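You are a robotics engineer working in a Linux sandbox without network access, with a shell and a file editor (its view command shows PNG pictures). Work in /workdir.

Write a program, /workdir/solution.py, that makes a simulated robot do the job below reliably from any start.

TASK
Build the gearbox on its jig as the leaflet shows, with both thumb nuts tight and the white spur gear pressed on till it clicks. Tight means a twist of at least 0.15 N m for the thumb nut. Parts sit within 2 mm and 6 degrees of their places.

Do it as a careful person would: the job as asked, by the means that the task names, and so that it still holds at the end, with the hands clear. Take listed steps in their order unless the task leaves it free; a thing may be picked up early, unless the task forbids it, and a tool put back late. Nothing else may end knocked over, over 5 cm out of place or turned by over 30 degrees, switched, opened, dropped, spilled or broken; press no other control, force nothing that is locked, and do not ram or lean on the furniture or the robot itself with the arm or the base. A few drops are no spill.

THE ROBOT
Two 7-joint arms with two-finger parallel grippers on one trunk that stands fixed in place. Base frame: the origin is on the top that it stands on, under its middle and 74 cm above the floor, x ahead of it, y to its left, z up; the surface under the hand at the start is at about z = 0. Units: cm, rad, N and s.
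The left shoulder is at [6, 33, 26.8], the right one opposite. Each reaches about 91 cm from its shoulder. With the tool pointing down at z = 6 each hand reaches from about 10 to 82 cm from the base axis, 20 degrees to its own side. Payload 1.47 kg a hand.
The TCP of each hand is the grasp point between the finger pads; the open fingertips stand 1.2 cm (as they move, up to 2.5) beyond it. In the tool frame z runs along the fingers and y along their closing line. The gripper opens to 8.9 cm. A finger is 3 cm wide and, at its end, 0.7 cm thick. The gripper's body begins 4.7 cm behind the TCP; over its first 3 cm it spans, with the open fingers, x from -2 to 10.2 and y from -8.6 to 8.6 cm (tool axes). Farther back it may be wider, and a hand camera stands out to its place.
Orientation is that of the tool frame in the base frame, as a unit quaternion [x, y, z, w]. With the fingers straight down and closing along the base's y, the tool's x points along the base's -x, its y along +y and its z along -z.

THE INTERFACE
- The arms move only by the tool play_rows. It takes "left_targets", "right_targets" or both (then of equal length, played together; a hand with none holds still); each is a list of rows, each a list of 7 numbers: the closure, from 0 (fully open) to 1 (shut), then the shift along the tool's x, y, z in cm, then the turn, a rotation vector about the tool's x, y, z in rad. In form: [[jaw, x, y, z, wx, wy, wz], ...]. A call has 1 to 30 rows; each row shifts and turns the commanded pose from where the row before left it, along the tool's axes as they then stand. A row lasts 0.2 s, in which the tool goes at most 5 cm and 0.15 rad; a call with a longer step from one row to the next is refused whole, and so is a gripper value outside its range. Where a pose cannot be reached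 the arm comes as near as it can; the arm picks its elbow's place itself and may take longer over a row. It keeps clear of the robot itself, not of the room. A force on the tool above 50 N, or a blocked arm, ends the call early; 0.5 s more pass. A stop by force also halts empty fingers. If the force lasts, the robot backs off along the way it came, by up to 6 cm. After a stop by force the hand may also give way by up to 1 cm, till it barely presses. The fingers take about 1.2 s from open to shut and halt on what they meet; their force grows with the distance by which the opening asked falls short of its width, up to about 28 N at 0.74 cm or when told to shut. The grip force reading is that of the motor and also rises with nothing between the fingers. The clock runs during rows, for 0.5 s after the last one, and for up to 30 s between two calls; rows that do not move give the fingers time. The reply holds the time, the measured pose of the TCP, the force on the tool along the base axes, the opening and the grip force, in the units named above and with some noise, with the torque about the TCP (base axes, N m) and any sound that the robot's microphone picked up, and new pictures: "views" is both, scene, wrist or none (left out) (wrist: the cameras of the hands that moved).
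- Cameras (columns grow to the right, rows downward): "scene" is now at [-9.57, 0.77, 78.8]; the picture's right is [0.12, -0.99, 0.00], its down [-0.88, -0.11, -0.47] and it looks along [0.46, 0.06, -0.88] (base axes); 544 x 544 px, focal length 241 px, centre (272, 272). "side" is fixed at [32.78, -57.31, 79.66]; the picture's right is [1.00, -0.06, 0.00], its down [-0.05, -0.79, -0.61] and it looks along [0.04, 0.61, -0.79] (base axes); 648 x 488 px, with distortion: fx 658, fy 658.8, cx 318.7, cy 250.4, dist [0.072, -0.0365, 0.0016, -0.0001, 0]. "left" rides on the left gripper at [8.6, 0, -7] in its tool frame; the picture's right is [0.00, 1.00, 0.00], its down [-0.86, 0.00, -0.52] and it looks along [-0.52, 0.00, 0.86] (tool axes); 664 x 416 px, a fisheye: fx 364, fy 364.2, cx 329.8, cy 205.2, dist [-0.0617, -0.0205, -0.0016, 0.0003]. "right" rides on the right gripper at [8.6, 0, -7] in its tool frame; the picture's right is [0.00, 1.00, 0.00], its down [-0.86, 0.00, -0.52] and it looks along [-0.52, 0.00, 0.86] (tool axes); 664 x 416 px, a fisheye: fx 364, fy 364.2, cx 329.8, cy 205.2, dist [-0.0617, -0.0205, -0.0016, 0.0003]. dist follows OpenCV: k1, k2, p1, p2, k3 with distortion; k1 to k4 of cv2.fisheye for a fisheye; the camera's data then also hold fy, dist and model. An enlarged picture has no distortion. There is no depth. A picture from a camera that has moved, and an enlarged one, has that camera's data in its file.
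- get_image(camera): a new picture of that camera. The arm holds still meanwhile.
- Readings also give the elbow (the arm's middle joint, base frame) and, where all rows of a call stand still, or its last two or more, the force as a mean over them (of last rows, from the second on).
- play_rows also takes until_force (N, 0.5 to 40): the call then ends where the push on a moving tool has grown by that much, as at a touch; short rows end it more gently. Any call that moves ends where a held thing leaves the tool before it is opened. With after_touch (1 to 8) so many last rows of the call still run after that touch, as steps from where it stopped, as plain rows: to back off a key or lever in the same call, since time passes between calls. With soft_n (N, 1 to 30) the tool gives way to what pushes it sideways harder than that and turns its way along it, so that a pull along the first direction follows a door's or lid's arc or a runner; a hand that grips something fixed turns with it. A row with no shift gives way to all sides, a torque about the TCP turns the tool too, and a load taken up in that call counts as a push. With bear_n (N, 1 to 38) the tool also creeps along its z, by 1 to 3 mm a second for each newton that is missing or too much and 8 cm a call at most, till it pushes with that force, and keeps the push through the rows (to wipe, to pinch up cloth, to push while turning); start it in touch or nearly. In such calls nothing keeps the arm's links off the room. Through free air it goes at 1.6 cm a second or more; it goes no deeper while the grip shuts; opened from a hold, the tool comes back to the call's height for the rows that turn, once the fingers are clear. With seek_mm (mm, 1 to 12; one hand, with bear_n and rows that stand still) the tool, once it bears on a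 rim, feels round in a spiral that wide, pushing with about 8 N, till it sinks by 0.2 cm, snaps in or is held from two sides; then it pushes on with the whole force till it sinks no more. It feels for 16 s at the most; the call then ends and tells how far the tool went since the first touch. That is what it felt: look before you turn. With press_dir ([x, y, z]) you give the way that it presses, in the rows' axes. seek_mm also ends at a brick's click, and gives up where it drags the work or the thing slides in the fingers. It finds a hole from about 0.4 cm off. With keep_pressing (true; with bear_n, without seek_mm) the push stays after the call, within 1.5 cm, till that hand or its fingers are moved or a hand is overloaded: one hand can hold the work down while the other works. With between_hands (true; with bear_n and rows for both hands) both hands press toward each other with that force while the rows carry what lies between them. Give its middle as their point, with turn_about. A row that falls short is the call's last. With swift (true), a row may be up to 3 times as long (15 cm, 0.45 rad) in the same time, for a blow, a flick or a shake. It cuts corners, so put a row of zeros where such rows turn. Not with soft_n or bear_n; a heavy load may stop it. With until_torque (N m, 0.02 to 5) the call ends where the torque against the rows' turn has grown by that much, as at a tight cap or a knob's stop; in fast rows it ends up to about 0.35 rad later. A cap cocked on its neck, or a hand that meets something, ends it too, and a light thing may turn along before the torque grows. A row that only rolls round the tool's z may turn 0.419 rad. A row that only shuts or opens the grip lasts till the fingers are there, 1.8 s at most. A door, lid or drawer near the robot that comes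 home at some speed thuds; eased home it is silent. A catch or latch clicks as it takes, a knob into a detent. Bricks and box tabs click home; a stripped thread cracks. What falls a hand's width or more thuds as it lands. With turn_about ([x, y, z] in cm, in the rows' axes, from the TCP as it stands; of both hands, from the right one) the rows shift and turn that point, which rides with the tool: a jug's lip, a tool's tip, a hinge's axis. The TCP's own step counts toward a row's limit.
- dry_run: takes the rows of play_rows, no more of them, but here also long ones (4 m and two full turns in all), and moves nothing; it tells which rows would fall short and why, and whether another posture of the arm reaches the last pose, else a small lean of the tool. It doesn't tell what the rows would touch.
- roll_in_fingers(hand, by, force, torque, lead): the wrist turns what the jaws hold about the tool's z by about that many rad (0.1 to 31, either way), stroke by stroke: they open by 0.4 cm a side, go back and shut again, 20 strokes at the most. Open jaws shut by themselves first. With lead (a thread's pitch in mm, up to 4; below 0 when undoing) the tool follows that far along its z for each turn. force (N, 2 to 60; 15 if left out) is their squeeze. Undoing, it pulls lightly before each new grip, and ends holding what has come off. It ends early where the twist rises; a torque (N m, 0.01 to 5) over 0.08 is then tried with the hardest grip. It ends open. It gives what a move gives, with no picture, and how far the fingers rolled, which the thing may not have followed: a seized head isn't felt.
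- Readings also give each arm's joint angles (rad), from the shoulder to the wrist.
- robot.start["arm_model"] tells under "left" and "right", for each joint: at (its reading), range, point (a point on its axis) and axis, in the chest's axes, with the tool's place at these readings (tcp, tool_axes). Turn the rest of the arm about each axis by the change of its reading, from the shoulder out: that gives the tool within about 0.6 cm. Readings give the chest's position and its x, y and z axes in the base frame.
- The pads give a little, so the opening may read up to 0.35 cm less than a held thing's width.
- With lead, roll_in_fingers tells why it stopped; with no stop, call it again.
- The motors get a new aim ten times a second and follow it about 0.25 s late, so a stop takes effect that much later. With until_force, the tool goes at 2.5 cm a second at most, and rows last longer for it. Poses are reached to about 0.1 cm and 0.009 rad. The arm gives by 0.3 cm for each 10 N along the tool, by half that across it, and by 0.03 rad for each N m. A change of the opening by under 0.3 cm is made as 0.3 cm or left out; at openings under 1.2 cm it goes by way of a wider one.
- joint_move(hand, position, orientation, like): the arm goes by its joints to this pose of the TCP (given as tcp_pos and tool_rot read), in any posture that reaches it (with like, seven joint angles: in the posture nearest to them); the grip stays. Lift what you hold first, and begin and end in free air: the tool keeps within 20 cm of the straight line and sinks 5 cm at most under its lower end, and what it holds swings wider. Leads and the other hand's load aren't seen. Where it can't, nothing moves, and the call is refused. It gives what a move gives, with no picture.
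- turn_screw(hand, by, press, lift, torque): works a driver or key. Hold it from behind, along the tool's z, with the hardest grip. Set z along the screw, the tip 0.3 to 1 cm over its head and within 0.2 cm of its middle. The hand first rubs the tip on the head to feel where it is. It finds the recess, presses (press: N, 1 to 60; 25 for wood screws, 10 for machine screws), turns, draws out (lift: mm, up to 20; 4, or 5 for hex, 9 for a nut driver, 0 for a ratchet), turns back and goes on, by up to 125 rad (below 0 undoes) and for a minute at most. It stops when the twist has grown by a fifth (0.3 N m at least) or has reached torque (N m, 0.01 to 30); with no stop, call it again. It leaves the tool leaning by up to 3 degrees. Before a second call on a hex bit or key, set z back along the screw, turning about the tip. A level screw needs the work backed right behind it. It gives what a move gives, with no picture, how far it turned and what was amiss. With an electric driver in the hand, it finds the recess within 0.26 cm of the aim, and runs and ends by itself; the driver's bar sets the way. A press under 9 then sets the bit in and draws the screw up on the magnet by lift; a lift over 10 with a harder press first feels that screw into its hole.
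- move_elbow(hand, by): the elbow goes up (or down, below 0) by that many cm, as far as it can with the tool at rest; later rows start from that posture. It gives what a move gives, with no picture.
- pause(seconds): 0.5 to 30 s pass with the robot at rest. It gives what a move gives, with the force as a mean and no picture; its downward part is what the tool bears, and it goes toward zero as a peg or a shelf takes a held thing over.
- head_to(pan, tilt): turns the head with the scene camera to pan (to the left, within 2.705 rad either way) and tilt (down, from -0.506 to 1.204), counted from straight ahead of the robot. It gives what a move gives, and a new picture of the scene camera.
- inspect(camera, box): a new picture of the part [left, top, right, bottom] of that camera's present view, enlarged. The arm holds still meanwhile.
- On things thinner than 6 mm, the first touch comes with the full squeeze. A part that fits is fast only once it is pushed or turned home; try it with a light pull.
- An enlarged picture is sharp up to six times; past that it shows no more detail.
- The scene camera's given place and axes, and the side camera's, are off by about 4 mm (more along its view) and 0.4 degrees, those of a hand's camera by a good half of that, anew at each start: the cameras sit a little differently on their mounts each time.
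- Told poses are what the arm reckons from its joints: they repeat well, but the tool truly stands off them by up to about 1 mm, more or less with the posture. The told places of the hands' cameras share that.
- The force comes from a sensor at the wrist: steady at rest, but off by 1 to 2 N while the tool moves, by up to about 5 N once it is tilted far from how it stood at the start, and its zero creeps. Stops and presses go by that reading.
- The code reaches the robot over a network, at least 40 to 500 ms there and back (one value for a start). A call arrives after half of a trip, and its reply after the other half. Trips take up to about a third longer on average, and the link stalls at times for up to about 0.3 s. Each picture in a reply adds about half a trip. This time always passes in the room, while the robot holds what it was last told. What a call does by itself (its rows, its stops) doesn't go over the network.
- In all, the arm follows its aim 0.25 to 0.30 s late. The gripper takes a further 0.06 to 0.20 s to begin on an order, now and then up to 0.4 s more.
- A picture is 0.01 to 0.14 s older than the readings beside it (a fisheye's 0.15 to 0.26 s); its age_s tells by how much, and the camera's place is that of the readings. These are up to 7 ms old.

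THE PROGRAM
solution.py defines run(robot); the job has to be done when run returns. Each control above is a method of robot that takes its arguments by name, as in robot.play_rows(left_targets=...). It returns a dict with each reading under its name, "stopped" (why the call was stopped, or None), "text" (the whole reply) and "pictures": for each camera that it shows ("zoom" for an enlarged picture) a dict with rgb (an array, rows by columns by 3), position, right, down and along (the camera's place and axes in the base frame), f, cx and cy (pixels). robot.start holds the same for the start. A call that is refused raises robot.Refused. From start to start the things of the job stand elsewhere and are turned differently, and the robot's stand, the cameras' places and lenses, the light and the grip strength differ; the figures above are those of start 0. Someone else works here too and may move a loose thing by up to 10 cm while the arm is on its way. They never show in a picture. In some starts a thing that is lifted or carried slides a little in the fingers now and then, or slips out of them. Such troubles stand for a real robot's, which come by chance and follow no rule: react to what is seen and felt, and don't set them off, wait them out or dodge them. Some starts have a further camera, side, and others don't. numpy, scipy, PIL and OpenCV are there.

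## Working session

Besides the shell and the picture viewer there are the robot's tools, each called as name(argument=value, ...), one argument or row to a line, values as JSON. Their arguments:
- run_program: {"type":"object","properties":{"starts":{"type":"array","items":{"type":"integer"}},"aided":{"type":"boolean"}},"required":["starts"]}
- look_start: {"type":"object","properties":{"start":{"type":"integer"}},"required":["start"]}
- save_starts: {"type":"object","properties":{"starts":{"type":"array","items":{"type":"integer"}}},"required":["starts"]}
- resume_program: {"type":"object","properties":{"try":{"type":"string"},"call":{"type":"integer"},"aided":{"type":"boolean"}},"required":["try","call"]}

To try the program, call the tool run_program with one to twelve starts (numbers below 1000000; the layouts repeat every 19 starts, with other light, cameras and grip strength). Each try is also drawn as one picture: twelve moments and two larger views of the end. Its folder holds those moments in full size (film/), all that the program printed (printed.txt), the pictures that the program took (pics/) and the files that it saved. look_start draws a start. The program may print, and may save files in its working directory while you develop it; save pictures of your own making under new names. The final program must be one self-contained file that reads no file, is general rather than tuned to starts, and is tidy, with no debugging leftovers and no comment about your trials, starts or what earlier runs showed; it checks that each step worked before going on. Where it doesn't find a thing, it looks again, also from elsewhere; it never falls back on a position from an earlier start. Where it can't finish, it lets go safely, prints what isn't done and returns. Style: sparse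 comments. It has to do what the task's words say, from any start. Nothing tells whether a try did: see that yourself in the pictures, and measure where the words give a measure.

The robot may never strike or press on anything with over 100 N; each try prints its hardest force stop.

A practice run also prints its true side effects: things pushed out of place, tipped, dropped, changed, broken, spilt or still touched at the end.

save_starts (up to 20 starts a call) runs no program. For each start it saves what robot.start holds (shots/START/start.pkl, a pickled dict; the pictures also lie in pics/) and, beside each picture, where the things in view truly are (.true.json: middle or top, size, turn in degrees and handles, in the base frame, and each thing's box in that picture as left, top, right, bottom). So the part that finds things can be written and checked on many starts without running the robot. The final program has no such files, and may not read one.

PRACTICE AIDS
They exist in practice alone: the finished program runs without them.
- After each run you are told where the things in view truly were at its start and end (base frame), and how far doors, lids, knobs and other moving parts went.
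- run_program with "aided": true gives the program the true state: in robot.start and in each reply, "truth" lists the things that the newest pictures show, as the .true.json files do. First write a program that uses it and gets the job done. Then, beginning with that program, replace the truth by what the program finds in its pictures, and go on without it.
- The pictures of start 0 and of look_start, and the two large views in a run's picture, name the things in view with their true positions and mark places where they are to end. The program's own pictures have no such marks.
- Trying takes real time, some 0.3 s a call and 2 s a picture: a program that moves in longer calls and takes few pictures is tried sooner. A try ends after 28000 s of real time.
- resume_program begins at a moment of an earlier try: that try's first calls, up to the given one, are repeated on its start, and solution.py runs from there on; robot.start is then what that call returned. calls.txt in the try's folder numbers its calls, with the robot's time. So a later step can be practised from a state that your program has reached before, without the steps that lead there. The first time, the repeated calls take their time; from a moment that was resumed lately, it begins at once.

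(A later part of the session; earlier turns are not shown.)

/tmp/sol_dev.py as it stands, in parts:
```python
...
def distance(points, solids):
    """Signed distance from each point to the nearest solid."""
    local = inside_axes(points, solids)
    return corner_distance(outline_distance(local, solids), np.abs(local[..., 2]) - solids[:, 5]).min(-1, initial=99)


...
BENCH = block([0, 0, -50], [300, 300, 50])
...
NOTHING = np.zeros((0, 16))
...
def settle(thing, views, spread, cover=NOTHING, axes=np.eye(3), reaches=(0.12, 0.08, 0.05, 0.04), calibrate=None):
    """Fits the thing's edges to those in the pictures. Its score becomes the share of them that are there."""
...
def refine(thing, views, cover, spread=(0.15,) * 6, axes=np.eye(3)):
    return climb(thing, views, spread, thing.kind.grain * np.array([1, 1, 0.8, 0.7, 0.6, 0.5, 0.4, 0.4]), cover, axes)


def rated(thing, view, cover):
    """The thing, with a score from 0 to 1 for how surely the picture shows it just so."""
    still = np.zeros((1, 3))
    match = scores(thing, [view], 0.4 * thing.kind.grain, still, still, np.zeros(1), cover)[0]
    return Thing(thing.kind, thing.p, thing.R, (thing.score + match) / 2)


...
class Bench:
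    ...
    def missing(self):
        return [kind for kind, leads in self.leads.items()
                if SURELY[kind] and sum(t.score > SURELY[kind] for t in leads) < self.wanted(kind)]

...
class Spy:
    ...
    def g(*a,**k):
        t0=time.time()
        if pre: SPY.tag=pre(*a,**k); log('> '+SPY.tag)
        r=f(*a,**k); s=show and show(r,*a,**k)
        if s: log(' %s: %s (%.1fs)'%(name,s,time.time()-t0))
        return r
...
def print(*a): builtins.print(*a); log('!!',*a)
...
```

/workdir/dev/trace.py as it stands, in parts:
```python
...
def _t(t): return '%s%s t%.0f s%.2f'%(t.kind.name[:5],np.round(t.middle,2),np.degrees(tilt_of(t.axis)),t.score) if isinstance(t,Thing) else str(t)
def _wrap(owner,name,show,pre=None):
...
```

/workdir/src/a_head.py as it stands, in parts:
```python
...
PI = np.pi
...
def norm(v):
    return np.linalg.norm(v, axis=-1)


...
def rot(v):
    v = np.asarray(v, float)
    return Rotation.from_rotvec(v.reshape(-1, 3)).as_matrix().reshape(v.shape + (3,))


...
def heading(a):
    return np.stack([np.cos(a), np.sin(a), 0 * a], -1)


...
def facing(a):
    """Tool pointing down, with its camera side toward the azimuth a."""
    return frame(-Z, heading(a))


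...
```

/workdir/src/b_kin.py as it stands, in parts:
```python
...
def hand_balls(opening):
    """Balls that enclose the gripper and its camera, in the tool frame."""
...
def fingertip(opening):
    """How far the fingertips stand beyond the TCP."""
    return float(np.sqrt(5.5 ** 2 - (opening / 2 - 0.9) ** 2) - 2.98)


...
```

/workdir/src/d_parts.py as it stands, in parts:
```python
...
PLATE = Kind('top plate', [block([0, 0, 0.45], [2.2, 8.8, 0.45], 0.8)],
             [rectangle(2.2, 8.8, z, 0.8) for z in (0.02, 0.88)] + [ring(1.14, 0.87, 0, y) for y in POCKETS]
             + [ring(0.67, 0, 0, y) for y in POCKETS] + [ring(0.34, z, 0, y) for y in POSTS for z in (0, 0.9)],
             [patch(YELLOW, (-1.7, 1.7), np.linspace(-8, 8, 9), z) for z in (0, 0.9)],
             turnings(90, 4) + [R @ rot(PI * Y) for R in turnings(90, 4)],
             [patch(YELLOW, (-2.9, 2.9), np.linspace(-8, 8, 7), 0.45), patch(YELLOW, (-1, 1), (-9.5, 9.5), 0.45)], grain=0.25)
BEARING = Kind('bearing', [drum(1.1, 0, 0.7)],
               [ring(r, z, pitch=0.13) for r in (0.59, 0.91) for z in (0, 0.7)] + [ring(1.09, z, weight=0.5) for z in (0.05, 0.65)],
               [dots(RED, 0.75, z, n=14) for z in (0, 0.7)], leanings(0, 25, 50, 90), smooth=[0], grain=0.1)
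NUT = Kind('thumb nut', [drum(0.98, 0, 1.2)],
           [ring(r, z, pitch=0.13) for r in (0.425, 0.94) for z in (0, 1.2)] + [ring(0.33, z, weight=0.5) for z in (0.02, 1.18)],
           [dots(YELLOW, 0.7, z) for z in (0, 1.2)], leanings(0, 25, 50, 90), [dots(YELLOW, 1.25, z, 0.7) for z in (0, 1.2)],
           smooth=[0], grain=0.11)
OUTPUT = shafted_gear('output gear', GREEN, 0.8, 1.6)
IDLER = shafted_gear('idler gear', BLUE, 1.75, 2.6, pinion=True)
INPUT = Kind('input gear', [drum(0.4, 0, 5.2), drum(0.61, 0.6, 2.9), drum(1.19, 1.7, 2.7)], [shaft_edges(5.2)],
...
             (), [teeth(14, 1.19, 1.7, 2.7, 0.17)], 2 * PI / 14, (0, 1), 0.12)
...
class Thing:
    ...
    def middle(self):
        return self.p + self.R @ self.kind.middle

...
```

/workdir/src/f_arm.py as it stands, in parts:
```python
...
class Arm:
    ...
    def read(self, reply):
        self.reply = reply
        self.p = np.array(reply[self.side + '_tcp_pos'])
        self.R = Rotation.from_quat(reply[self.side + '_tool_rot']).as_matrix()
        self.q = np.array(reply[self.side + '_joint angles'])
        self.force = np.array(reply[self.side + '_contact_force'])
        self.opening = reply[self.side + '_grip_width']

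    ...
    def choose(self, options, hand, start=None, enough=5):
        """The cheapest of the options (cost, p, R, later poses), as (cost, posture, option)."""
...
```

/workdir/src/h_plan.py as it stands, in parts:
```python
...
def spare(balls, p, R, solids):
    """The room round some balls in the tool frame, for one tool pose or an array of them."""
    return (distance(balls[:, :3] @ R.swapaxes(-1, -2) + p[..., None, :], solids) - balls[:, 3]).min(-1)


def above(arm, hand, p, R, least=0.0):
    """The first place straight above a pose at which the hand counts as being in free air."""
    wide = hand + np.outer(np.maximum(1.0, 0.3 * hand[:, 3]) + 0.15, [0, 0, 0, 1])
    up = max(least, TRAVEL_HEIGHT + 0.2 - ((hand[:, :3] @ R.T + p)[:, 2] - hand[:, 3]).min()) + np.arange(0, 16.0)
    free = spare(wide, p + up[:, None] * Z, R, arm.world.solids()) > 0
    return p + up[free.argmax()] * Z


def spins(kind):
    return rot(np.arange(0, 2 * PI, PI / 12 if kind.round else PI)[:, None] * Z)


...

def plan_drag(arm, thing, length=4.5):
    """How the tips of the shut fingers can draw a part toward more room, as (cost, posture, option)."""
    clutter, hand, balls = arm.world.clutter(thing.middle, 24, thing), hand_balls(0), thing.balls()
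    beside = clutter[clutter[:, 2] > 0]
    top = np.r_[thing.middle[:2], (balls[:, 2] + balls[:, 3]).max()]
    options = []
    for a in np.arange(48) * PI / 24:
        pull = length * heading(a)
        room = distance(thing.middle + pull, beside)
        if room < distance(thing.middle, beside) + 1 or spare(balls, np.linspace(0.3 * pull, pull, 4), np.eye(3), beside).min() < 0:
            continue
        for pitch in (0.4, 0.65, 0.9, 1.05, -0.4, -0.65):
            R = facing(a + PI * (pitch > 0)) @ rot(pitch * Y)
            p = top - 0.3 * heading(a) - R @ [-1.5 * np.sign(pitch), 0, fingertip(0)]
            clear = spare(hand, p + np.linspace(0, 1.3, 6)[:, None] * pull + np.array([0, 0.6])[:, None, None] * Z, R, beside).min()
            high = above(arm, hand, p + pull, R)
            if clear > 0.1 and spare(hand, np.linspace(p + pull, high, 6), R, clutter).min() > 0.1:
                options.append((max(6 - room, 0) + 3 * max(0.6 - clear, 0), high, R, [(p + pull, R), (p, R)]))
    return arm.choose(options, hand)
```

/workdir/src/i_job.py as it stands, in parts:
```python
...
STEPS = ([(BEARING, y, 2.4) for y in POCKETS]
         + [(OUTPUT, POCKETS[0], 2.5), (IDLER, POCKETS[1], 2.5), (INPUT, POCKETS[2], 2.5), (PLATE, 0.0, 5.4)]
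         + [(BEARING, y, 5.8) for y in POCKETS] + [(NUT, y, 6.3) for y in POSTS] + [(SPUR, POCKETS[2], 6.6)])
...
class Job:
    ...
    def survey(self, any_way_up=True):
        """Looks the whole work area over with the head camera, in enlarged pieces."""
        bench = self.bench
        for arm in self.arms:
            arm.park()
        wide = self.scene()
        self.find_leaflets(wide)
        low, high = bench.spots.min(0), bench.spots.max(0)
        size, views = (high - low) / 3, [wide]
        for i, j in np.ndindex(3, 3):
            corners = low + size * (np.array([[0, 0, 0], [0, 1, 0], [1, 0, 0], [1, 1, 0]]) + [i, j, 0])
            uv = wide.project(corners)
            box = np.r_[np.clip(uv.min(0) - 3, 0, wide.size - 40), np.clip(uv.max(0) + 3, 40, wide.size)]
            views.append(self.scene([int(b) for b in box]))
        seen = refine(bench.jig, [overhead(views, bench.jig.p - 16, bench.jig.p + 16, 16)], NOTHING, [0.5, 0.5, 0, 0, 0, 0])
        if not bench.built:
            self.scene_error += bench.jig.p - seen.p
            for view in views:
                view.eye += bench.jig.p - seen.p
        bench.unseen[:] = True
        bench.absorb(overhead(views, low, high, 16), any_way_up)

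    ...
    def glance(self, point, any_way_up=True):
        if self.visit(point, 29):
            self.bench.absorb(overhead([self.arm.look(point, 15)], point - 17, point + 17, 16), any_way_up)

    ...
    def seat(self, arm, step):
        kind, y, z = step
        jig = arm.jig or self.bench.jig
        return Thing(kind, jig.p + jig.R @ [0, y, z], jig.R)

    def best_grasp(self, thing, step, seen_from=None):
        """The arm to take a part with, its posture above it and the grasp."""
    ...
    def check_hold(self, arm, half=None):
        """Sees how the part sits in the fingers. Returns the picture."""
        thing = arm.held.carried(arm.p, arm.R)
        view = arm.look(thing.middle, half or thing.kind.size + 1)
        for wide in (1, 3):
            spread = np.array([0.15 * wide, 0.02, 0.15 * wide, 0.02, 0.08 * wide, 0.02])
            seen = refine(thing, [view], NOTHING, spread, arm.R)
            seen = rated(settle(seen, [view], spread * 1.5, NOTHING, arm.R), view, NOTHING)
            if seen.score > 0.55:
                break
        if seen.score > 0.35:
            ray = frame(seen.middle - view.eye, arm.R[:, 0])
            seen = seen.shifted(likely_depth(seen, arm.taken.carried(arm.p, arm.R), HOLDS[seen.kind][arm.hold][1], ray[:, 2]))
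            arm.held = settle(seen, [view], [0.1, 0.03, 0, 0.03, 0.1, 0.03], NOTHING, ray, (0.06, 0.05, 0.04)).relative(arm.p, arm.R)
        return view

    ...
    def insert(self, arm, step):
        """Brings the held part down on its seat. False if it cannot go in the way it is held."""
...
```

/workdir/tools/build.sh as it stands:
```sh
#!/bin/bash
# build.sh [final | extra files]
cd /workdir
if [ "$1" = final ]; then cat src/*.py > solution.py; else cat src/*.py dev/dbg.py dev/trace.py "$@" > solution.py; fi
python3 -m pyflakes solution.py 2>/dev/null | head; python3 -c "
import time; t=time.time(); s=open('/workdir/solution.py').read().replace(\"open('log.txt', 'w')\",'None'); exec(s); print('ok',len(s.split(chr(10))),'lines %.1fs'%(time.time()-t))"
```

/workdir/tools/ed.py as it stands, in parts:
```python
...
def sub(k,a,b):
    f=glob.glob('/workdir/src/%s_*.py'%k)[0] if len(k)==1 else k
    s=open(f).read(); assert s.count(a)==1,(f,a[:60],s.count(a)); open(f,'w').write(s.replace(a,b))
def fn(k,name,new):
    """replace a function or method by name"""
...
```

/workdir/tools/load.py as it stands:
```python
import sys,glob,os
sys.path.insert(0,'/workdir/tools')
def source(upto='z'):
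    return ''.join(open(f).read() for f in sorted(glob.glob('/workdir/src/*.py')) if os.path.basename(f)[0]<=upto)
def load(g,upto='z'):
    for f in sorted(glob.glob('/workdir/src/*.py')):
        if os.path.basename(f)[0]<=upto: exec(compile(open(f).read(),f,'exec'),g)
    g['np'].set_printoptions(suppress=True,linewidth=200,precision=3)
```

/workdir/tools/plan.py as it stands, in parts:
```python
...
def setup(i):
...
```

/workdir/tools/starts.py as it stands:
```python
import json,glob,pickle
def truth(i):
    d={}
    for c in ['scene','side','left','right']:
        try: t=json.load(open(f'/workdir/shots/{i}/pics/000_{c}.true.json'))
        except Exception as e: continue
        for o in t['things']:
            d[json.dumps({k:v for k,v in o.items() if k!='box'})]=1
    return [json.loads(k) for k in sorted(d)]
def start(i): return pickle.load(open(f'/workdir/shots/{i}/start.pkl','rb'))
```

```bash
cd /workdir && cat /tmp/d.py; cat tools/plan.py; cat dev/trace.py; cat tools/ed.py; cat tools/lg
```

```text
exec(open('/workdir/tools/plan.py').read())
job=setup(1); b=job.bench
nut=min(b.leads[NUT],key=lambda t:t.p[0])
b.built=[job.seat(job.arm,s) for s in STEPS[:11]]
for k in (BEARING,OUTPUT,IDLER,INPUT,PLATE): b.leads[k]=[]
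for a in job.arms:
    t=time.time(); c,q,o=plan_drag(a,nut); print(a.side,c,q,o and (o[0],o[1],o[2][:,2],o[2][:,0],[x[0] for x in o[3]]),time.time()-t)
b.forget(nut); n2=b.remember(nut.shifted([0,-4.5,0])); print(job.best_grasp(n2,STEPS[11])[2].__dict__)
thing=nut; b.forget(n2); arm=job.arms[0]
clutter, hand, balls = arm.world.clutter(thing.middle, 24, thing), hand_balls(0), thing.balls()
beside = clutter[clutter[:, 2] > -10]; top = np.r_[thing.middle[:2], (balls[:, 2] + balls[:, 3]).max()]; print(top,distance(thing.middle,beside),balls)
for a in np.radians([-105,-97.5,-90,-82.5,-75]):
    pull=4.5*heading(a); print(distance(thing.middle+pull,beside),spare(balls, np.linspace(0.3 * pull, pull, 4), np.eye(3), beside).min(),end=' ')
    for pitch in (0.65,0.9,1.05,-0.65):
        R = facing(a + PI * (pitch > 0)) @ rot(pitch * Y)
        p = top - 0.3 * heading(a) - R @ [-1.5 * np.sign(pitch), 0, fingertip(0)]
        print(np.round(spare(hand, p + np.linspace(0, 1.3, 3)[:, None] * pull, R, beside),1),end=' ')
    print()
import sys,os,time,pickle; sys.path.insert(0,'/workdir/tools')
from load import load; load(globals())
from starts import truth,start
NAMES={'gearbox bearing':BEARING,'output gear':OUTPUT,'idler gear':IDLER,'input gear':INPUT,'top plate':PLATE,'thumb nut':NUT,'spur gear':SPUR,'gear block':BLOCK,'bearing board':BOARD}
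class R_:
    Refused=KeyError
def setup(i):
    r=R_(); r.start=start(i); job=Job(r); b=job.bench
    J=pickle.load(open('/workdir/dev/jigs.pkl','rb'))
    b.set_out(Thing(JIG,[*J[i%19],0])); b.unseen[:]=False
    b.leaflets=[Thing(LEAFLET,b.jig.p+[21,y,0]) for y in (0,-64)]
    for a in job.arms:
        a.q=a.parked.copy(); a.p,a.R=a.kin.pose(a.q); a.stowed=True; a.jig=b.jig
    for o in truth(i):
        k=NAMES.get(o['name'])
        if k and norm(np.array(o['centre'])-b.jig.p)<50:
            R=rot((np.radians(o['yaw'])+PI/2)*Z); t=Thing(k,np.array(o['centre'])-R@k.middle,R,2.0); t.tilt=o['tilt']
            if k in (BLOCK,BOARD): t.p[2]=0
            t.p[2]=max(t.p[2],0)
            if all(norm(t.middle-u.middle)>0.5 for u in b.leads[k]): b.leads[k].append(t)
    job.arm=job.arms[0]
    return job

# ---- tracing, development only
def _t(t): return '%s%s t%.0f s%.2f'%(t.kind.name[:5],np.round(t.middle,2),np.degrees(tilt_of(t.axis)),t.score) if isinstance(t,Thing) else str(t)
def _wrap(owner,name,show,pre=None):
    f=owner[name] if isinstance(owner,dict) else getattr(owner,name)
    def g(*a,**k):
        t0=time.time()
        if pre: SPY.tag=pre(*a,**k); log('> '+SPY.tag)
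        r=f(*a,**k); s=show and show(r,*a,**k)
        if s: log(' %s: %s (%.1fs)'%(name,s,time.time()-t0))
        return r
    owner.__setitem__(name,g) if isinstance(owner,dict) else setattr(owner,name,g)
def _true(t):
    T=[o for o in SPY.truth if t.kind.name in o['name'] and 'board' not in o['name']]
    if not T: return ''
    o=min(T,key=lambda o:norm(o['centre']-t.middle)); return ' TRUE d%s t%s'%(np.round(t.middle-o['centre'],2),o['tilt'])
def _save(view,things):
    pickle.dump([(t.kind.name,t.p,t.R,t.score) for t in things]+[(view.eye,view.axes,view.blockers)],open('f%04d_%d.pkl'%(SPY.n,len(SPY.__dict__.setdefault('fits',[]))),'wb')); SPY.fits.append(0)
G_=globals()
_wrap(G_,'locate',lambda r,k,v,*a:_save(v,[r]) or _t(r)+_true(r))
_wrap(G_,'sharpen',lambda r,t,v,c:len(v)>1 and (_save(v[-1],[r]) or _t(r)+_true(r)))
_wrap(G_,'plan_grasp',lambda r,a,t,*x,**k:'%s %.2f '%(a.side,r[0])+('hold %d open %.1f direct %d pitch %.2f tilt %.2f'%(r[2].hold,r[2].opening,r[2].direct,np.arccos(np.clip(-r[2].R[:,2]@t.axis,-1,1)),tilt_of(-r[2].R[:,2])) if r[2] else ''))
_wrap(Bench,'absorb',lambda r,b,v,*a:' '.join('%s[%s]'%(k.name[:5],' '.join('%.0f,%.0f,%.1f:%.2f'%(*t.middle,t.score) for t in L[:b.wanted(k)+1])) for k,L in b.leads.items())+' unseen %d'%b.unseen.sum())
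_wrap(Job,'find_jig',lambda r,j:_t(j.bench.jig)+str([_t(l) for l in j.bench.leaflets]))
_wrap(Job,'use',lambda r,j,a:not a.__dict__.get('told') and (a.__dict__.update(told=1) or '%s %s %s mount %s'%(a.side,np.round(a.jig.p,3),np.round(rotvec(a.jig.R)*100,2),np.round(a.mount*[1,1,1,100,100,100],2))+str(np.round(a.jig.shares,2))))
_wrap(Job,'survey',lambda r,j,**k:'err %s'%j.scene_error,lambda *a,**k:'survey')
_wrap(Job,'glance',None,lambda j,p,*a,**k:'glance %s'%p)
_wrap(Job,'mount',lambda *a:'DONE',lambda j,s:'MOUNT '+describe(s))
_wrap(Job,'take',None,lambda j,l,s:'take '+_t(l))
_wrap(Job,'close_on',None,lambda j,a,t,g:'close %s'%g.p)
_wrap(Job,'put_down',None,lambda j,a:'put_down')
_wrap(Job,'insert',lambda r,*a:str(r),lambda j,a,s:'insert '+s[0].name)
_wrap(Job,'check_hold',lambda v,j,a,*x:_save(v,[a.held.carried(a.p,a.R)]) or 'in tool %s axis %s s%.2f'%(a.held.p,np.round(a.held.axis,3),a.held.score)+_true(a.held.carried(a.p,a.R)))
_wrap(Job,'assembly',lambda r,j,a,v:'d %s yaw %.4f'%(r.p-a.jig.p,rotvec(r.R@a.jig.R.T)[2]))
_wrap(Job,'line_up',lambda r,*a:'goal %s'%r[0])
_wrap(Job,'height_on_seat',lambda r,*a:'%.2f'%r+' '+_t(G_['_rated'])+_true(G_['_rated']),lambda j,a,s,*x:'in_place '+s[0].name)
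_wrap(Job,'make_good',lambda r,*a:str(r),lambda j,s:'make_good')
_wrap(Job,'mesh',lambda r,j,a,p,R:'felt %s'%(r-p))
_wrap(G_,'rated',lambda r,*a:G_.update(_rated=r))
_wrap(Job,'recover',None,lambda j,t:'recover')
for n_ in('press_bearing','press_spur','tighten'): _wrap(Job,n_,lambda r,*a:str(r))
_run=run
def print(*a): builtins.print(*a); log('!!',*a)
def run(robot):
    global SPY
    SPY=Spy(robot); t0=time.time()
    try: _run(SPY)
    except BaseException: log(traceback.format_exc()); builtins.print(traceback.format_exc()[-400:])
    log('real %.0f'%(time.time()-t0))
import glob
def sub(k,a,b):
    f=glob.glob('/workdir/src/%s_*.py'%k)[0] if len(k)==1 else k
    s=open(f).read(); assert s.count(a)==1,(f,a[:60],s.count(a)); open(f,'w').write(s.replace(a,b))
def fn(k,name,new):
    """replace a function or method by name"""
    import re
    f=glob.glob('/workdir/src/%s_*.py'%k)[0]; L=open(f).read().split('\n')
    new=new.strip('\n'); ind=len(new)-len(new.lstrip(' ')) if new else None
    I=[i for i,l in enumerate(L) if re.match(r' *(def|class) %s[(:]'%name,l) and (ind is None or len(l)-len(l.lstrip(' '))==ind)]; assert len(I)==1,(name,I)
    i=I[0]; ind=len(L[i])-len(L[i].lstrip(' ')); j=i+1
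    while j<len(L) and (not L[j].strip() or len(L[j])-len(L[j].lstrip(' '))>ind): j+=1
    if new:
        while not L[j-1].strip(): j-=1
    L[i:j]=new.split('\n') if new else []
    open(f,'w').write('\n'.join(L))
#!/bin/bash
# lg run [from to] : log lines, compact
f=$(ls -d /workdir/runs/$1 | tail -1)/log.txt
sed -n "${2:-1},${3:-\$}p" $f | sed -E "s/ +/ /g; s/\[ /[/g; s/ \]/]/g; s/ OFF .*//; s/'until_force': /uf/; s/'press_dir': \[[^]]*\]//; s/'turn_about': \[[^]]*\]//; s/stopped: //; s/ stopped in row ([0-9]+) \((left|right) hand\): force.*/ STOP\1/; s/play_ //; s/ \([0-9.]+s\)//; s/^ \[([0-9]+)\] pic (\w+).*/ pic\1/; s/'//g" | ( [ -n "$Q" ] && cat || sed -E "s/(jm [lr] \[[^]]*\]) \[[^]]*\]/\1/" ) | cut -c1-${W:-170} | awk '{ if ($0 ~ /^ pic/) printf "%s", $0; else print }'
```

```bash
cd /workdir && cat src/c_solid.py | sed -n 1,75p; grep -n "def hand_balls" -A32 src/*.py; grep -n "def fingertip" -A6 src/*.py; grep -n "^NUT" -A8 src/d_parts.py
```

```text
# ---------------------------------------------------------------- solids

def block(middle, half, corner=0.0, R=np.eye(3)):
    """A box with rounded upright edges, as one row: middle, half sizes, corner radius, axes."""
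    return np.r_[middle, half, corner, R.ravel()][None]


def drum(r, z0, z1, x=0.0, y=0.0):
    return block([x, y, (z0 + z1) / 2], [r, r, (z1 - z0) / 2], r)


def moved(solids, p, R):
    axes = R @ solids[:, 7:].reshape(-1, 3, 3)
    return np.c_[solids[:, :3] @ R.T + p, solids[:, 3:7], axes.reshape(-1, 9)]


def grown(solids, by):
    return solids + np.r_[0, 0, 0, [by] * 4, [0] * 9]


def inside_axes(points, solids, shift=True):
    axes = solids[:, 7:].reshape(-1, 3, 3)
    local = (points @ axes.transpose(1, 0, 2).reshape(3, -1)).reshape(points.shape[:-1] + (len(solids), 3))
    return local - np.einsum('mi,mij->mj', solids[:, :3], axes) if shift else local


def corner_distance(a, b):
    return np.hypot(np.maximum(a, 0), np.maximum(b, 0)) + np.minimum(np.maximum(a, b), 0)


def outline_distance(local, solids):
    r = solids[:, 6]
    return corner_distance(np.abs(local[..., 0]) - solids[:, 3] + r, np.abs(local[..., 1]) - solids[:, 4] + r) - r


def distance(points, solids):
    """Signed distance from each point to the nearest solid."""
    local = inside_axes(points, solids)
    return corner_distance(outline_distance(local, solids), np.abs(local[..., 2]) - solids[:, 5]).min(-1, initial=99)


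def hidden(points, eye, solids, skin=0.03):
    """Which points have a solid between them and the eye."""
    a, d = inside_axes(points, solids), inside_axes(unit(eye - points), solids, False)
    ends = (np.array([-1, 1])[:, None, None] * (solids[:, 5] - skin) - a[..., 2]) / (d[..., 2] + 1e-9)
    enter, leave = np.maximum(ends.min(0), 0), np.minimum(ends.max(0), norm(eye - points)[:, None])
    nearest = np.clip(-dot(a[..., :2], d[..., :2]) / (dot(d[..., :2], d[..., :2]) + 1e-9), enter, leave)
    t = np.stack([enter, nearest, leave])[..., None]
    return ((outline_distance(a + t * d, solids).min(0) < -skin) & (leave > enter)).any(1)


def behind_balls(points, eye, middles, radii):
    ray, to = unit(points - eye), middles - eye
    along = ray @ to.T
    return ((dot(to, to) - along ** 2 < radii ** 2) & (along > 0) & (along < norm(points - eye)[:, None])).any(1)


MAST = np.vstack([drum(5.3, 0, 3.2), drum(3.6, 3, 7.5), block([-1.9, 0, 8.9], [9.3, 2.45, 1.8], 0.6),
                  block([-8.2, 0, 41], [1.8, 1.8, 32], 1.8, rot(-0.245 * Y))])
HEAD = drum(8, 68, 86, -12)
BASES = np.vstack([drum(6.4, 0, 1.5, 6, y) for y in (-33, 33)])
# The robot keeps its hands out of these spaces round the arms' feet.
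KEEP_OUT = np.vstack([drum(7.3, 3.4, 14, 7.3, y) for y in (-33, 33)])
BENCH = block([0, 0, -50], [300, 300, 50])


def wall(point, normal):
    """The half space behind a plane."""
    return block(np.asarray(point) - 100 * normal, [400, 400, 100], 0, frame(normal, normal[[1, 2, 0]] + 0.1))
src/b_kin.py:17:def hand_balls(opening):
src/b_kin.py-18-    """Balls that enclose the gripper and its camera, in the tool frame."""
src/b_kin.py-19-    face, tip = opening / 2, fingertip(opening)
src/b_kin.py-20-    balls = [chain([0, -2.2, -11], [0, 2.2, -11], 2, 4.0), chain([0, -3, -7.2], [0, 3, -7.2], 3, 2.9),
src/b_kin.py-21-             chain([4.5, 0, -12], [9.2, 0, -8], 3, 2.3), chain([-4.3, 0, -11.5], [-4.3, 0, -8.6], 2, 2.3)]
src/b_kin.py-22-    for s in (-1, 1):
src/b_kin.py-23-        for back, out, r, n in [(0.4, 0.35, 0.42, 4), (1.2, 0.4, 0.5, 4), (2.1, 0.45, 0.58, 3), (3.1, 0.6, 0.7, 3),
src/b_kin.py-24-                                (4.4, 1.2, 1.2, 2), (6.1, 2.4, 1.5, 2)]:
src/b_kin.py-25-            edge = max(1.55 - r, 0.4)
src/b_kin.py-26-            balls.append(chain([-edge, s * (face + out), tip - back], [edge, s * (face + out), tip - back], n, r))
src/b_kin.py-27-        balls.append([[0, s * (face + 6.2) / 2, -6.4, 2.0]])
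src/b_kin.py-28-    return np.vstack(balls)
src/b_kin.py-29-
src/b_kin.py-30-
src/b_kin.py-31-def fingertip(opening):
src/b_kin.py-32-    """How far the fingertips stand beyond the TCP."""
src/b_kin.py-33-    return float(np.sqrt(5.5 ** 2 - (opening / 2 - 0.9) ** 2) - 2.98)
src/b_kin.py-34-
src/b_kin.py-35-
src/b_kin.py-36-class Kinematics:
src/b_kin.py-37-    def __init__(self, model, chest):
src/b_kin.py-38-        self.limits = np.array(model['range'])
src/b_kin.py-39-        self.point, self.axis = np.array(model['point']) + chest, unit(np.array(model['axis']))
src/b_kin.py-40-        self.tcp = np.array(model['tcp']) + chest
src/b_kin.py-41-        self.tool = Rotation.from_matrix(np.array(model['tool_axes']).T).as_matrix()
src/b_kin.py-42-        R, t = self.links(-np.array(model['at']))
src/b_kin.py-43-        self.point = np.einsum('kij,kj->ki', R[:7], self.point) + t[:7]
src/b_kin.py-44-        self.axis = np.einsum('kij,kj->ki', R[:7], self.axis)
src/b_kin.py-45-        self.tcp, self.tool = R[7] @ self.tcp + t[7], R[7] @ self.tool
src/b_kin.py-46-        self.shoulder = self.point[1]
src/b_kin.py-47-        self.owner = np.concatenate([[k] * len(b) for k, b in LINKS])
src/b_kin.py-48-        self.balls = np.vstack([b for _, b in LINKS]) * [1, np.sign(self.shoulder[1]), 1, 1] + np.r_[self.shoulder, 0]
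src/b_kin.py-49-
src/b_kin.py:31:def fingertip(opening):
src/b_kin.py-32-    """How far the fingertips stand beyond the TCP."""
src/b_kin.py-33-    return float(np.sqrt(5.5 ** 2 - (opening / 2 - 0.9) ** 2) - 2.98)
src/b_kin.py-34-
src/b_kin.py-35-
src/b_kin.py-36-class Kinematics:
src/b_kin.py-37-    def __init__(self, model, chest):
130:NUT = Kind('thumb nut', [drum(0.98, 0, 1.2)],
131-           [ring(r, z, pitch=0.13) for r in (0.425, 0.94) for z in (0, 1.2)] + [ring(0.33, z, weight=0.5) for z in (0.02, 1.18)],
132-           [dots(YELLOW, 0.7, z) for z in (0, 1.2)], leanings(0, 25, 50, 90), [dots(YELLOW, 1.25, z, 0.7) for z in (0, 1.2)],
133-           smooth=[0], grain=0.11)
134-OUTPUT = shafted_gear('output gear', GREEN, 0.8, 1.6)
135-IDLER = shafted_gear('idler gear', BLUE, 1.75, 2.6, pinion=True)
136-INPUT = Kind('input gear', [drum(0.4, 0, 5.2), drum(0.61, 0.6, 2.9), drum(1.19, 1.7, 2.7)], [shaft_edges(5.2)],
137-             [dots(GREY, 0.75, z, 0.4) for z in (1.7, 2.7)] + [dots(STEEL, 0.4, z, 0.2) for z in (0.3, 3.4, 4.1, 4.8)]
138-             + [dots(STEEL, 0.61, 1.1, 0.3), dots(STEEL, 1.19, 2.2, 0.4)], leanings(0, 19, 37, 55, 72, 90, 108, 125, 143, 161, 180),
```

```bash
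cd /workdir && python3 /tmp/d.py 2>&1 | tail -20; ls runs | tail -12; ls view | head -30
```

```text
{'hold': 0, 'opening': 3.36, 'direct': True, 'p': array([15.761, 25.484,  2.886]), 'R': array([[ 0.674, -0.682, -0.285],
       [-0.628, -0.731,  0.266],
       [-0.389,  0.   , -0.921]]), 'back': 2.5, 'near': array([16.473, 24.82 ,  5.189]), 'exit': array([15.761, 25.484,  5.886])}
[15.1 30.6  1.2] 2.929354595039241 [[14.899 30.922  0.6    0.6  ]
 [14.764 30.778  0.6    0.6  ]
 [14.72  30.587  0.6    0.6  ]
 [14.778 30.399  0.6    0.6  ]
 [14.922 30.264  0.6    0.6  ]
 [15.113 30.22   0.6    0.6  ]
 [15.301 30.278  0.6    0.6  ]
 [15.436 30.422  0.6    0.6  ]
 [15.48  30.613  0.6    0.6  ]
 [15.422 30.801  0.6    0.6  ]
 [15.278 30.936  0.6    0.6  ]
 [15.087 30.98   0.6    0.6  ]]
3.5380469616253967 2.2723596674539746 [-3.3 -1.1  0.3] [-2.  -0.1  1.3] [-1.6  0.3  1.5] [-3.3 -1.1  1.1] 
3.8586384159198506 2.3151625683731334 [-2.6 -0.4  0.5] [-1.5  0.4  1.8] [-1.   0.5  2. ] [-2.6 -0.4  1.5] 
4.187669825865251 2.3648822807169423 [-1.9 -0.1  0.8] [-1.   0.6  2.3] [-0.4  0.8  2.5] [-1.9  0.2  1.9] 
4.510688986657103 2.4191810963942446 [-1.5 -0.   1.1] [-0.4  0.8  2.1] [-0.3  0.7  2.4] [-1.5  0.5  2. ] 
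4.435314297038656 2.4755641454323287 [-1.1 -0.   1.1] [-0.5 -0.   0.8] [-0.5 -0.6  1.1] [-1.1  0.6  1.1] 
018_start1
019_start1
020_start0
021_start0
021_start1
021_start13
021_start3
022_start3
023_start3
024_start1
025_start0
026_start1
a.png
b.png
bearing.png
c.png
idler.png
input.png
leaf.png
output.png
plate.png
scenes0.png
scenes1.png
scenes2.png
spur.png
thumb.png
work.png
```

```bash
cd /workdir && cat > /tmp/d2.py <<'E'
exec(open('/workdir/tools/plan.py').read())
job=setup(1); b=job.bench
nut=min(b.leads[NUT],key=lambda t:t.p[0])
for nb in (0,6,7,11):
    b.built=[job.seat(job.arm,s) for s in STEPS[:nb]]
    if nb==11:
        for k in (BEARING,OUTPUT,IDLER,INPUT,PLATE): b.leads[k]=[]
    for st in (None,STEPS[11]):
        t=time.time(); a,q,g=job.best_grasp(nut,st); print(nb,st and 1,a and a.side,g and (g.direct,np.round(g.R[:,2],2),g.back),round(time.time()-t,1))
thing=nut; arm=job.arms[0]
clutter, hand, balls = arm.world.clutter(thing.middle, 24, thing), hand_balls(0), thing.balls()
beside = clutter[clutter[:, 2] > -10]; top = np.r_[thing.middle[:2], (balls[:, 2] + balls[:, 3]).max()]
for off in (-0.3,0,0.3,0.5):
  for a in np.radians([-97.5,-90,-82.5,-75]):
    pull=4.5*heading(a); print(off,round(np.degrees(a)),end=' ')
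    for pitch in (0.9,1.05,1.15,1.25):
        R = facing(a + PI * (pitch > 0)) @ rot(pitch * Y)
        p = top + off * heading(a) - R @ [-1.5 * np.sign(pitch), 0, fingertip(0)]
        print(np.round(spare(hand, p + np.linspace(0, 1.3, 6)[:, None] * pull, R, beside).min(),1),np.round(spare(hand,p,R,BENCH),1),end=' | ')
    print()
E
python3 /tmp/d2.py; ls runs/021_start1/film | head -3
```

```text
0 None None None 0.8
0 1 None None 0.8
6 None None None 1.2
6 1 None None 1.2
7 None None None 1.2
7 1 None None 1.2
11 None None None 1.4
11 1 None None 1.4
-0.3 -98 -1.5 1.3 | -1.0 1.3 | -0.7 0.9 | -0.4 -0.3 | 
-0.3 -90 -1.0 1.3 | -0.4 1.3 | -0.1 0.9 | -0.1 -0.3 | 
-0.3 -82 -0.4 1.3 | -0.3 1.3 | -0.3 0.9 | -0.2 -0.3 | 
-0.3 -75 -0.5 1.3 | -0.7 1.3 | -0.9 0.9 | -0.9 -0.3 | 
0 -98 -1.3 1.3 | -0.8 1.3 | -0.4 0.9 | -0.2 -0.3 | 
0 -90 -0.7 1.3 | -0.2 1.3 | -0.1 0.9 | -0.0 -0.3 | 
0 -82 -0.4 1.3 | -0.2 1.3 | -0.2 0.9 | -0.1 -0.3 | 
0 -75 -0.5 1.3 | -0.7 1.3 | -0.9 0.9 | -0.9 -0.3 | 
0.3 -98 -1.1 1.3 | -0.6 1.3 | -0.2 0.9 | 0.1 -0.3 | 
0.3 -90 -0.5 1.3 | -0.1 1.3 | -0.0 0.9 | 0.1 -0.3 | 
0.3 -82 -0.3 1.3 | -0.1 1.3 | -0.0 0.9 | 0.1 -0.3 | 
0.3 -75 -0.4 1.3 | -0.7 1.3 | -0.9 0.9 | -0.9 -0.3 | 
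0.5 -98 -0.9 1.3 | -0.4 1.3 | -0.1 0.9 | 0.1 -0.3 | 
0.5 -90 -0.4 1.3 | -0.0 1.3 | 0.0 0.9 | 0.1 -0.3 | 
0.5 -82 -0.2 1.3 | -0.1 1.3 | 0.0 0.9 | 0.1 -0.3 | 
0.5 -75 -0.3 1.3 | -0.7 1.3 | -0.9 0.9 | -0.9 -0.3 | 
00_0s.png
01_36s.png
02_97s.png
```

```bash
cd /workdir && cat > /tmp/d2.py <<'E'
exec(open('/workdir/tools/plan.py').read())
job=setup(1); b=job.bench
nut=min(b.leads[NUT],key=lambda t:t.p[0])
b.built=[job.seat(job.arm,s) for s in STEPS[:11]]
for k in (BEARING,OUTPUT,IDLER,INPUT,PLATE): b.leads[k]=[]
thing=nut; arm=job.arms[0]
clutter, hand, balls = arm.world.clutter(thing.middle, 24, thing), hand_balls(0), thing.balls()
top = np.r_[thing.middle[:2], (balls[:, 2] + balls[:, 3]).max()]
res=[]
for a in np.radians(np.arange(-180,180,7.5)):
  for tilt in np.arange(0.3,1.25,0.1):
    for roll in np.arange(-PI,PI,PI/12):
        R = facing(a + PI) @ rot(tilt * Y) @ rot(roll*Z)
        C=hand[:,:3]@R.T; k=(C[:,2]-hand[:,3]).argmin(); tipb=C[k]-hand[k,3]*Z
        if norm(hand[k,:3]-[0,0,2.2])>2: continue
        p=top-tipb
        res.append((spare(hand,p,R,clutter),np.degrees(a),tilt,np.degrees(roll)))
res.sort(reverse=True)
for r in res[:25]: print(np.round(r,2))
E
python3 /tmp/d2.py
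```

```text
[  0.61 -82.5    1.1   60.  ]
[   0.59  -90.      1.   -105.  ]
[  0.58 -82.5    0.9   75.  ]
[   0.58  -82.5     0.9  -105.  ]
[  0.55 -82.5    1.    60.  ]
[   0.55  -82.5     1.   -120.  ]
[  0.55 -82.5    1.1   45.  ]
[   0.51  -90.      0.9  -105.  ]
[  0.51 -90.     1.1   60.  ]
[   0.47  -97.5     1.   -105.  ]
[  0.46 -75.     0.8   75.  ]
[   0.46  -75.      0.8  -105.  ]
[  0.44 -90.     0.9   75.  ]
[  0.43 -82.5    0.8   75.  ]
[   0.43  -82.5     0.8  -105.  ]
[  0.36 -82.5    1.1   30.  ]
[  0.35 -75.     0.9   75.  ]
[   0.35  -75.      0.9  -105.  ]
[   0.33  -82.5     1.   -105.  ]
[  0.31 -82.5    1.    45.  ]
[  0.28 -82.5    0.9   60.  ]
[   0.28  -82.5     0.9  -120.  ]
[  0.28 -90.     1.    60.  ]
[   0.28  -90.      1.   -120.  ]
[  0.22 -75.     0.7   75.  ]
```

```bash
cd /workdir && cat > /tmp/e.py <<'E'
import sys; sys.path.insert(0,'/workdir/tools')
from ed import *
fn('h','plan_drag','''
def plan_drag(arm, thing, length=4.5):
    """How the tips of the shut fingers can draw a part toward more room, as (cost, posture, option)."""
    clutter, hand, balls = arm.world.clutter(thing.middle, 24, thing), hand_balls(0), thing.balls()
    beside, tips = clutter[clutter[:, 2] > -10], hand[hand[:, 2] > fingertip(0) - 0.5]
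    top = np.r_[thing.middle[:2], (balls[:, 2] + balls[:, 3]).max()]
    leans = (rot(np.array([0.4, 0.7, 0.9, 1.0, 1.1])[:, None] * Y)[:, None] @ spins(NUT)).reshape(-1, 3, 3)
    options = []
    for a in np.arange(48) * PI / 24:
        pull = length * heading(a)
        room = distance(thing.middle + pull, beside)
        if room < distance(thing.middle, beside) + 1 or spare(balls, np.linspace(0.3 * pull, pull, 4), np.eye(3), beside).min() < 0:
            continue
        for R in facing(a + PI) @ leans:
            corner = min(tips[:, :3] @ R.T - tips[:, 3:] * Z, key=lambda c: c[2])
            p = top - 0.15 * heading(a) - corner
            if spare(hand, p, R, clutter) > 0.2:
                clear = spare(hand, p + np.linspace(0, 1.3, 6)[:, None] * pull + np.array([0, 0.6])[:, None, None] * Z, R, clutter).min()
                high = above(arm, hand, p + pull, R)
                if min(clear, spare(hand, np.linspace(p + pull, high, 6), R, clutter).min()) > 0.2:
                    options.append((max(6 - room, 0) + 5 * max(0.8 - clear, 0) - R[2, 2], high, R, [(p + pull, R), (p, R)]))
    return arm.choose(options, hand)
''')
sub('h',"max(6 - room, 0) + 5 * max(0.8 - clear, 0) - R[2, 2]","max(6 - room, 0) + 5 * max(0.8 - clear, 0) + 1 + R[2, 2]")
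E
python3 /tmp/e.py; sed -i '/^thing=nut/,$d' /tmp/d.py; python3 /tmp/d.py
```

```text
left 5.558621092555425 [ 0.594 -0.354  0.375  2.855 -0.135  1.273  1.25 ] (np.float64(4.17329135104867), array([17.589, 25.676,  9.21 ]), array([-0.167,  0.622, -0.765]), array([0.966, 0.259, 0.   ]), [array([17.589, 25.676,  3.41 ]), array([16.425, 30.023,  3.41 ])]) 0.12006545066833496
right 6.599423366046361 [ 1.054  0.434  0.367  2.072  1.383  0.161 -0.25 ] (np.float64(4.17329135104867), array([17.589, 25.676,  9.21 ]), array([-0.167,  0.622, -0.765]), array([0.966, 0.259, 0.   ]), [array([17.589, 25.676,  3.41 ]), array([16.425, 30.023,  3.41 ])]) 0.11311960220336914
{'hold': 0, 'opening': 3.36, 'direct': True, 'p': array([15.761, 25.484,  2.886]), 'R': array([[ 0.674, -0.682, -0.285],
       [-0.628, -0.731,  0.266],
       [-0.389,  0.   , -0.921]]), 'back': 2.5, 'near': array([16.473, 24.82 ,  5.189]), 'exit': array([15.761, 25.484,  5.886])}
```

```bash
cd /workdir && cat > /tmp/e.py <<'E'
import sys; sys.path.insert(0,'/workdir/tools')
from ed import *
sub('i','''        for wide in (1, 3):
            spread = np.array([0.15 * wide, 0.02, 0.15 * wide, 0.02, 0.08 * wide, 0.02])
            seen = refine(thing, [view], NOTHING, spread, arm.R)
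            seen = rated(settle(seen, [view], spread * 1.5, NOTHING, arm.R), view, NOTHING)
            if seen.score > 0.55:
                break
        if seen.score > 0.35:
''','''
        def fit(wide):
            spread = np.array([0.15 * wide, 0.02, 0.15 * wide, 0.02, 0.08 * wide, 0.02])
            return rated(settle(refine(thing, [view], NOTHING, spread, arm.R), [view], spread * 1.5, NOTHING, arm.R), view, NOTHING)

        seen = fit(1)
        if seen.score < 0.55:
            slid = fit(3)
            seen = slid if slid.score > max(0.55, seen.score + 0.12) else seen
        if seen.score > 0.35:
''')
fn('i','sweep','''
    def sweep(self, kinds, any_way_up=True, where=None):
        """Looks with the hand cameras where the head camera did not see, as long as one of the kinds is missing."""
        bench = self.bench
        where = (bench.spots[:, 0] > 3) & (norm(bench.spots - bench.jig.p) < 38) if where is None else where
        while (bench.unseen & where).any() and set(kinds) & set(bench.missing()):
            spots = bench.spots[bench.unseen & where]
            likely = np.exp(-norm(spots - bench.jig.p) / 15)
            point = spots[((norm(spots[:, None] - spots) < 9) @ likely).argmax()]
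            self.glance(point, any_way_up)
            bench.unseen &= norm(bench.spots - point) > 4.5
''')
sub('i',"            bench.unseen[:] = True\n            self.sweep([kind])","            bench.unseen[:] = True\n            self.sweep([kind], where=True)")
sub('/workdir/dev/trace.py',"_wrap(Job,'put_down'","_wrap(Job,'drag',lambda *a:'dragged',lambda j,t:'drag '+_t(t))\n_wrap(Job,'put_down'")
E
python3 /tmp/e.py; tools/build.sh
```

```text
ok 2067 lines 0.3s
!! ok 2067 lines 0.3s
```

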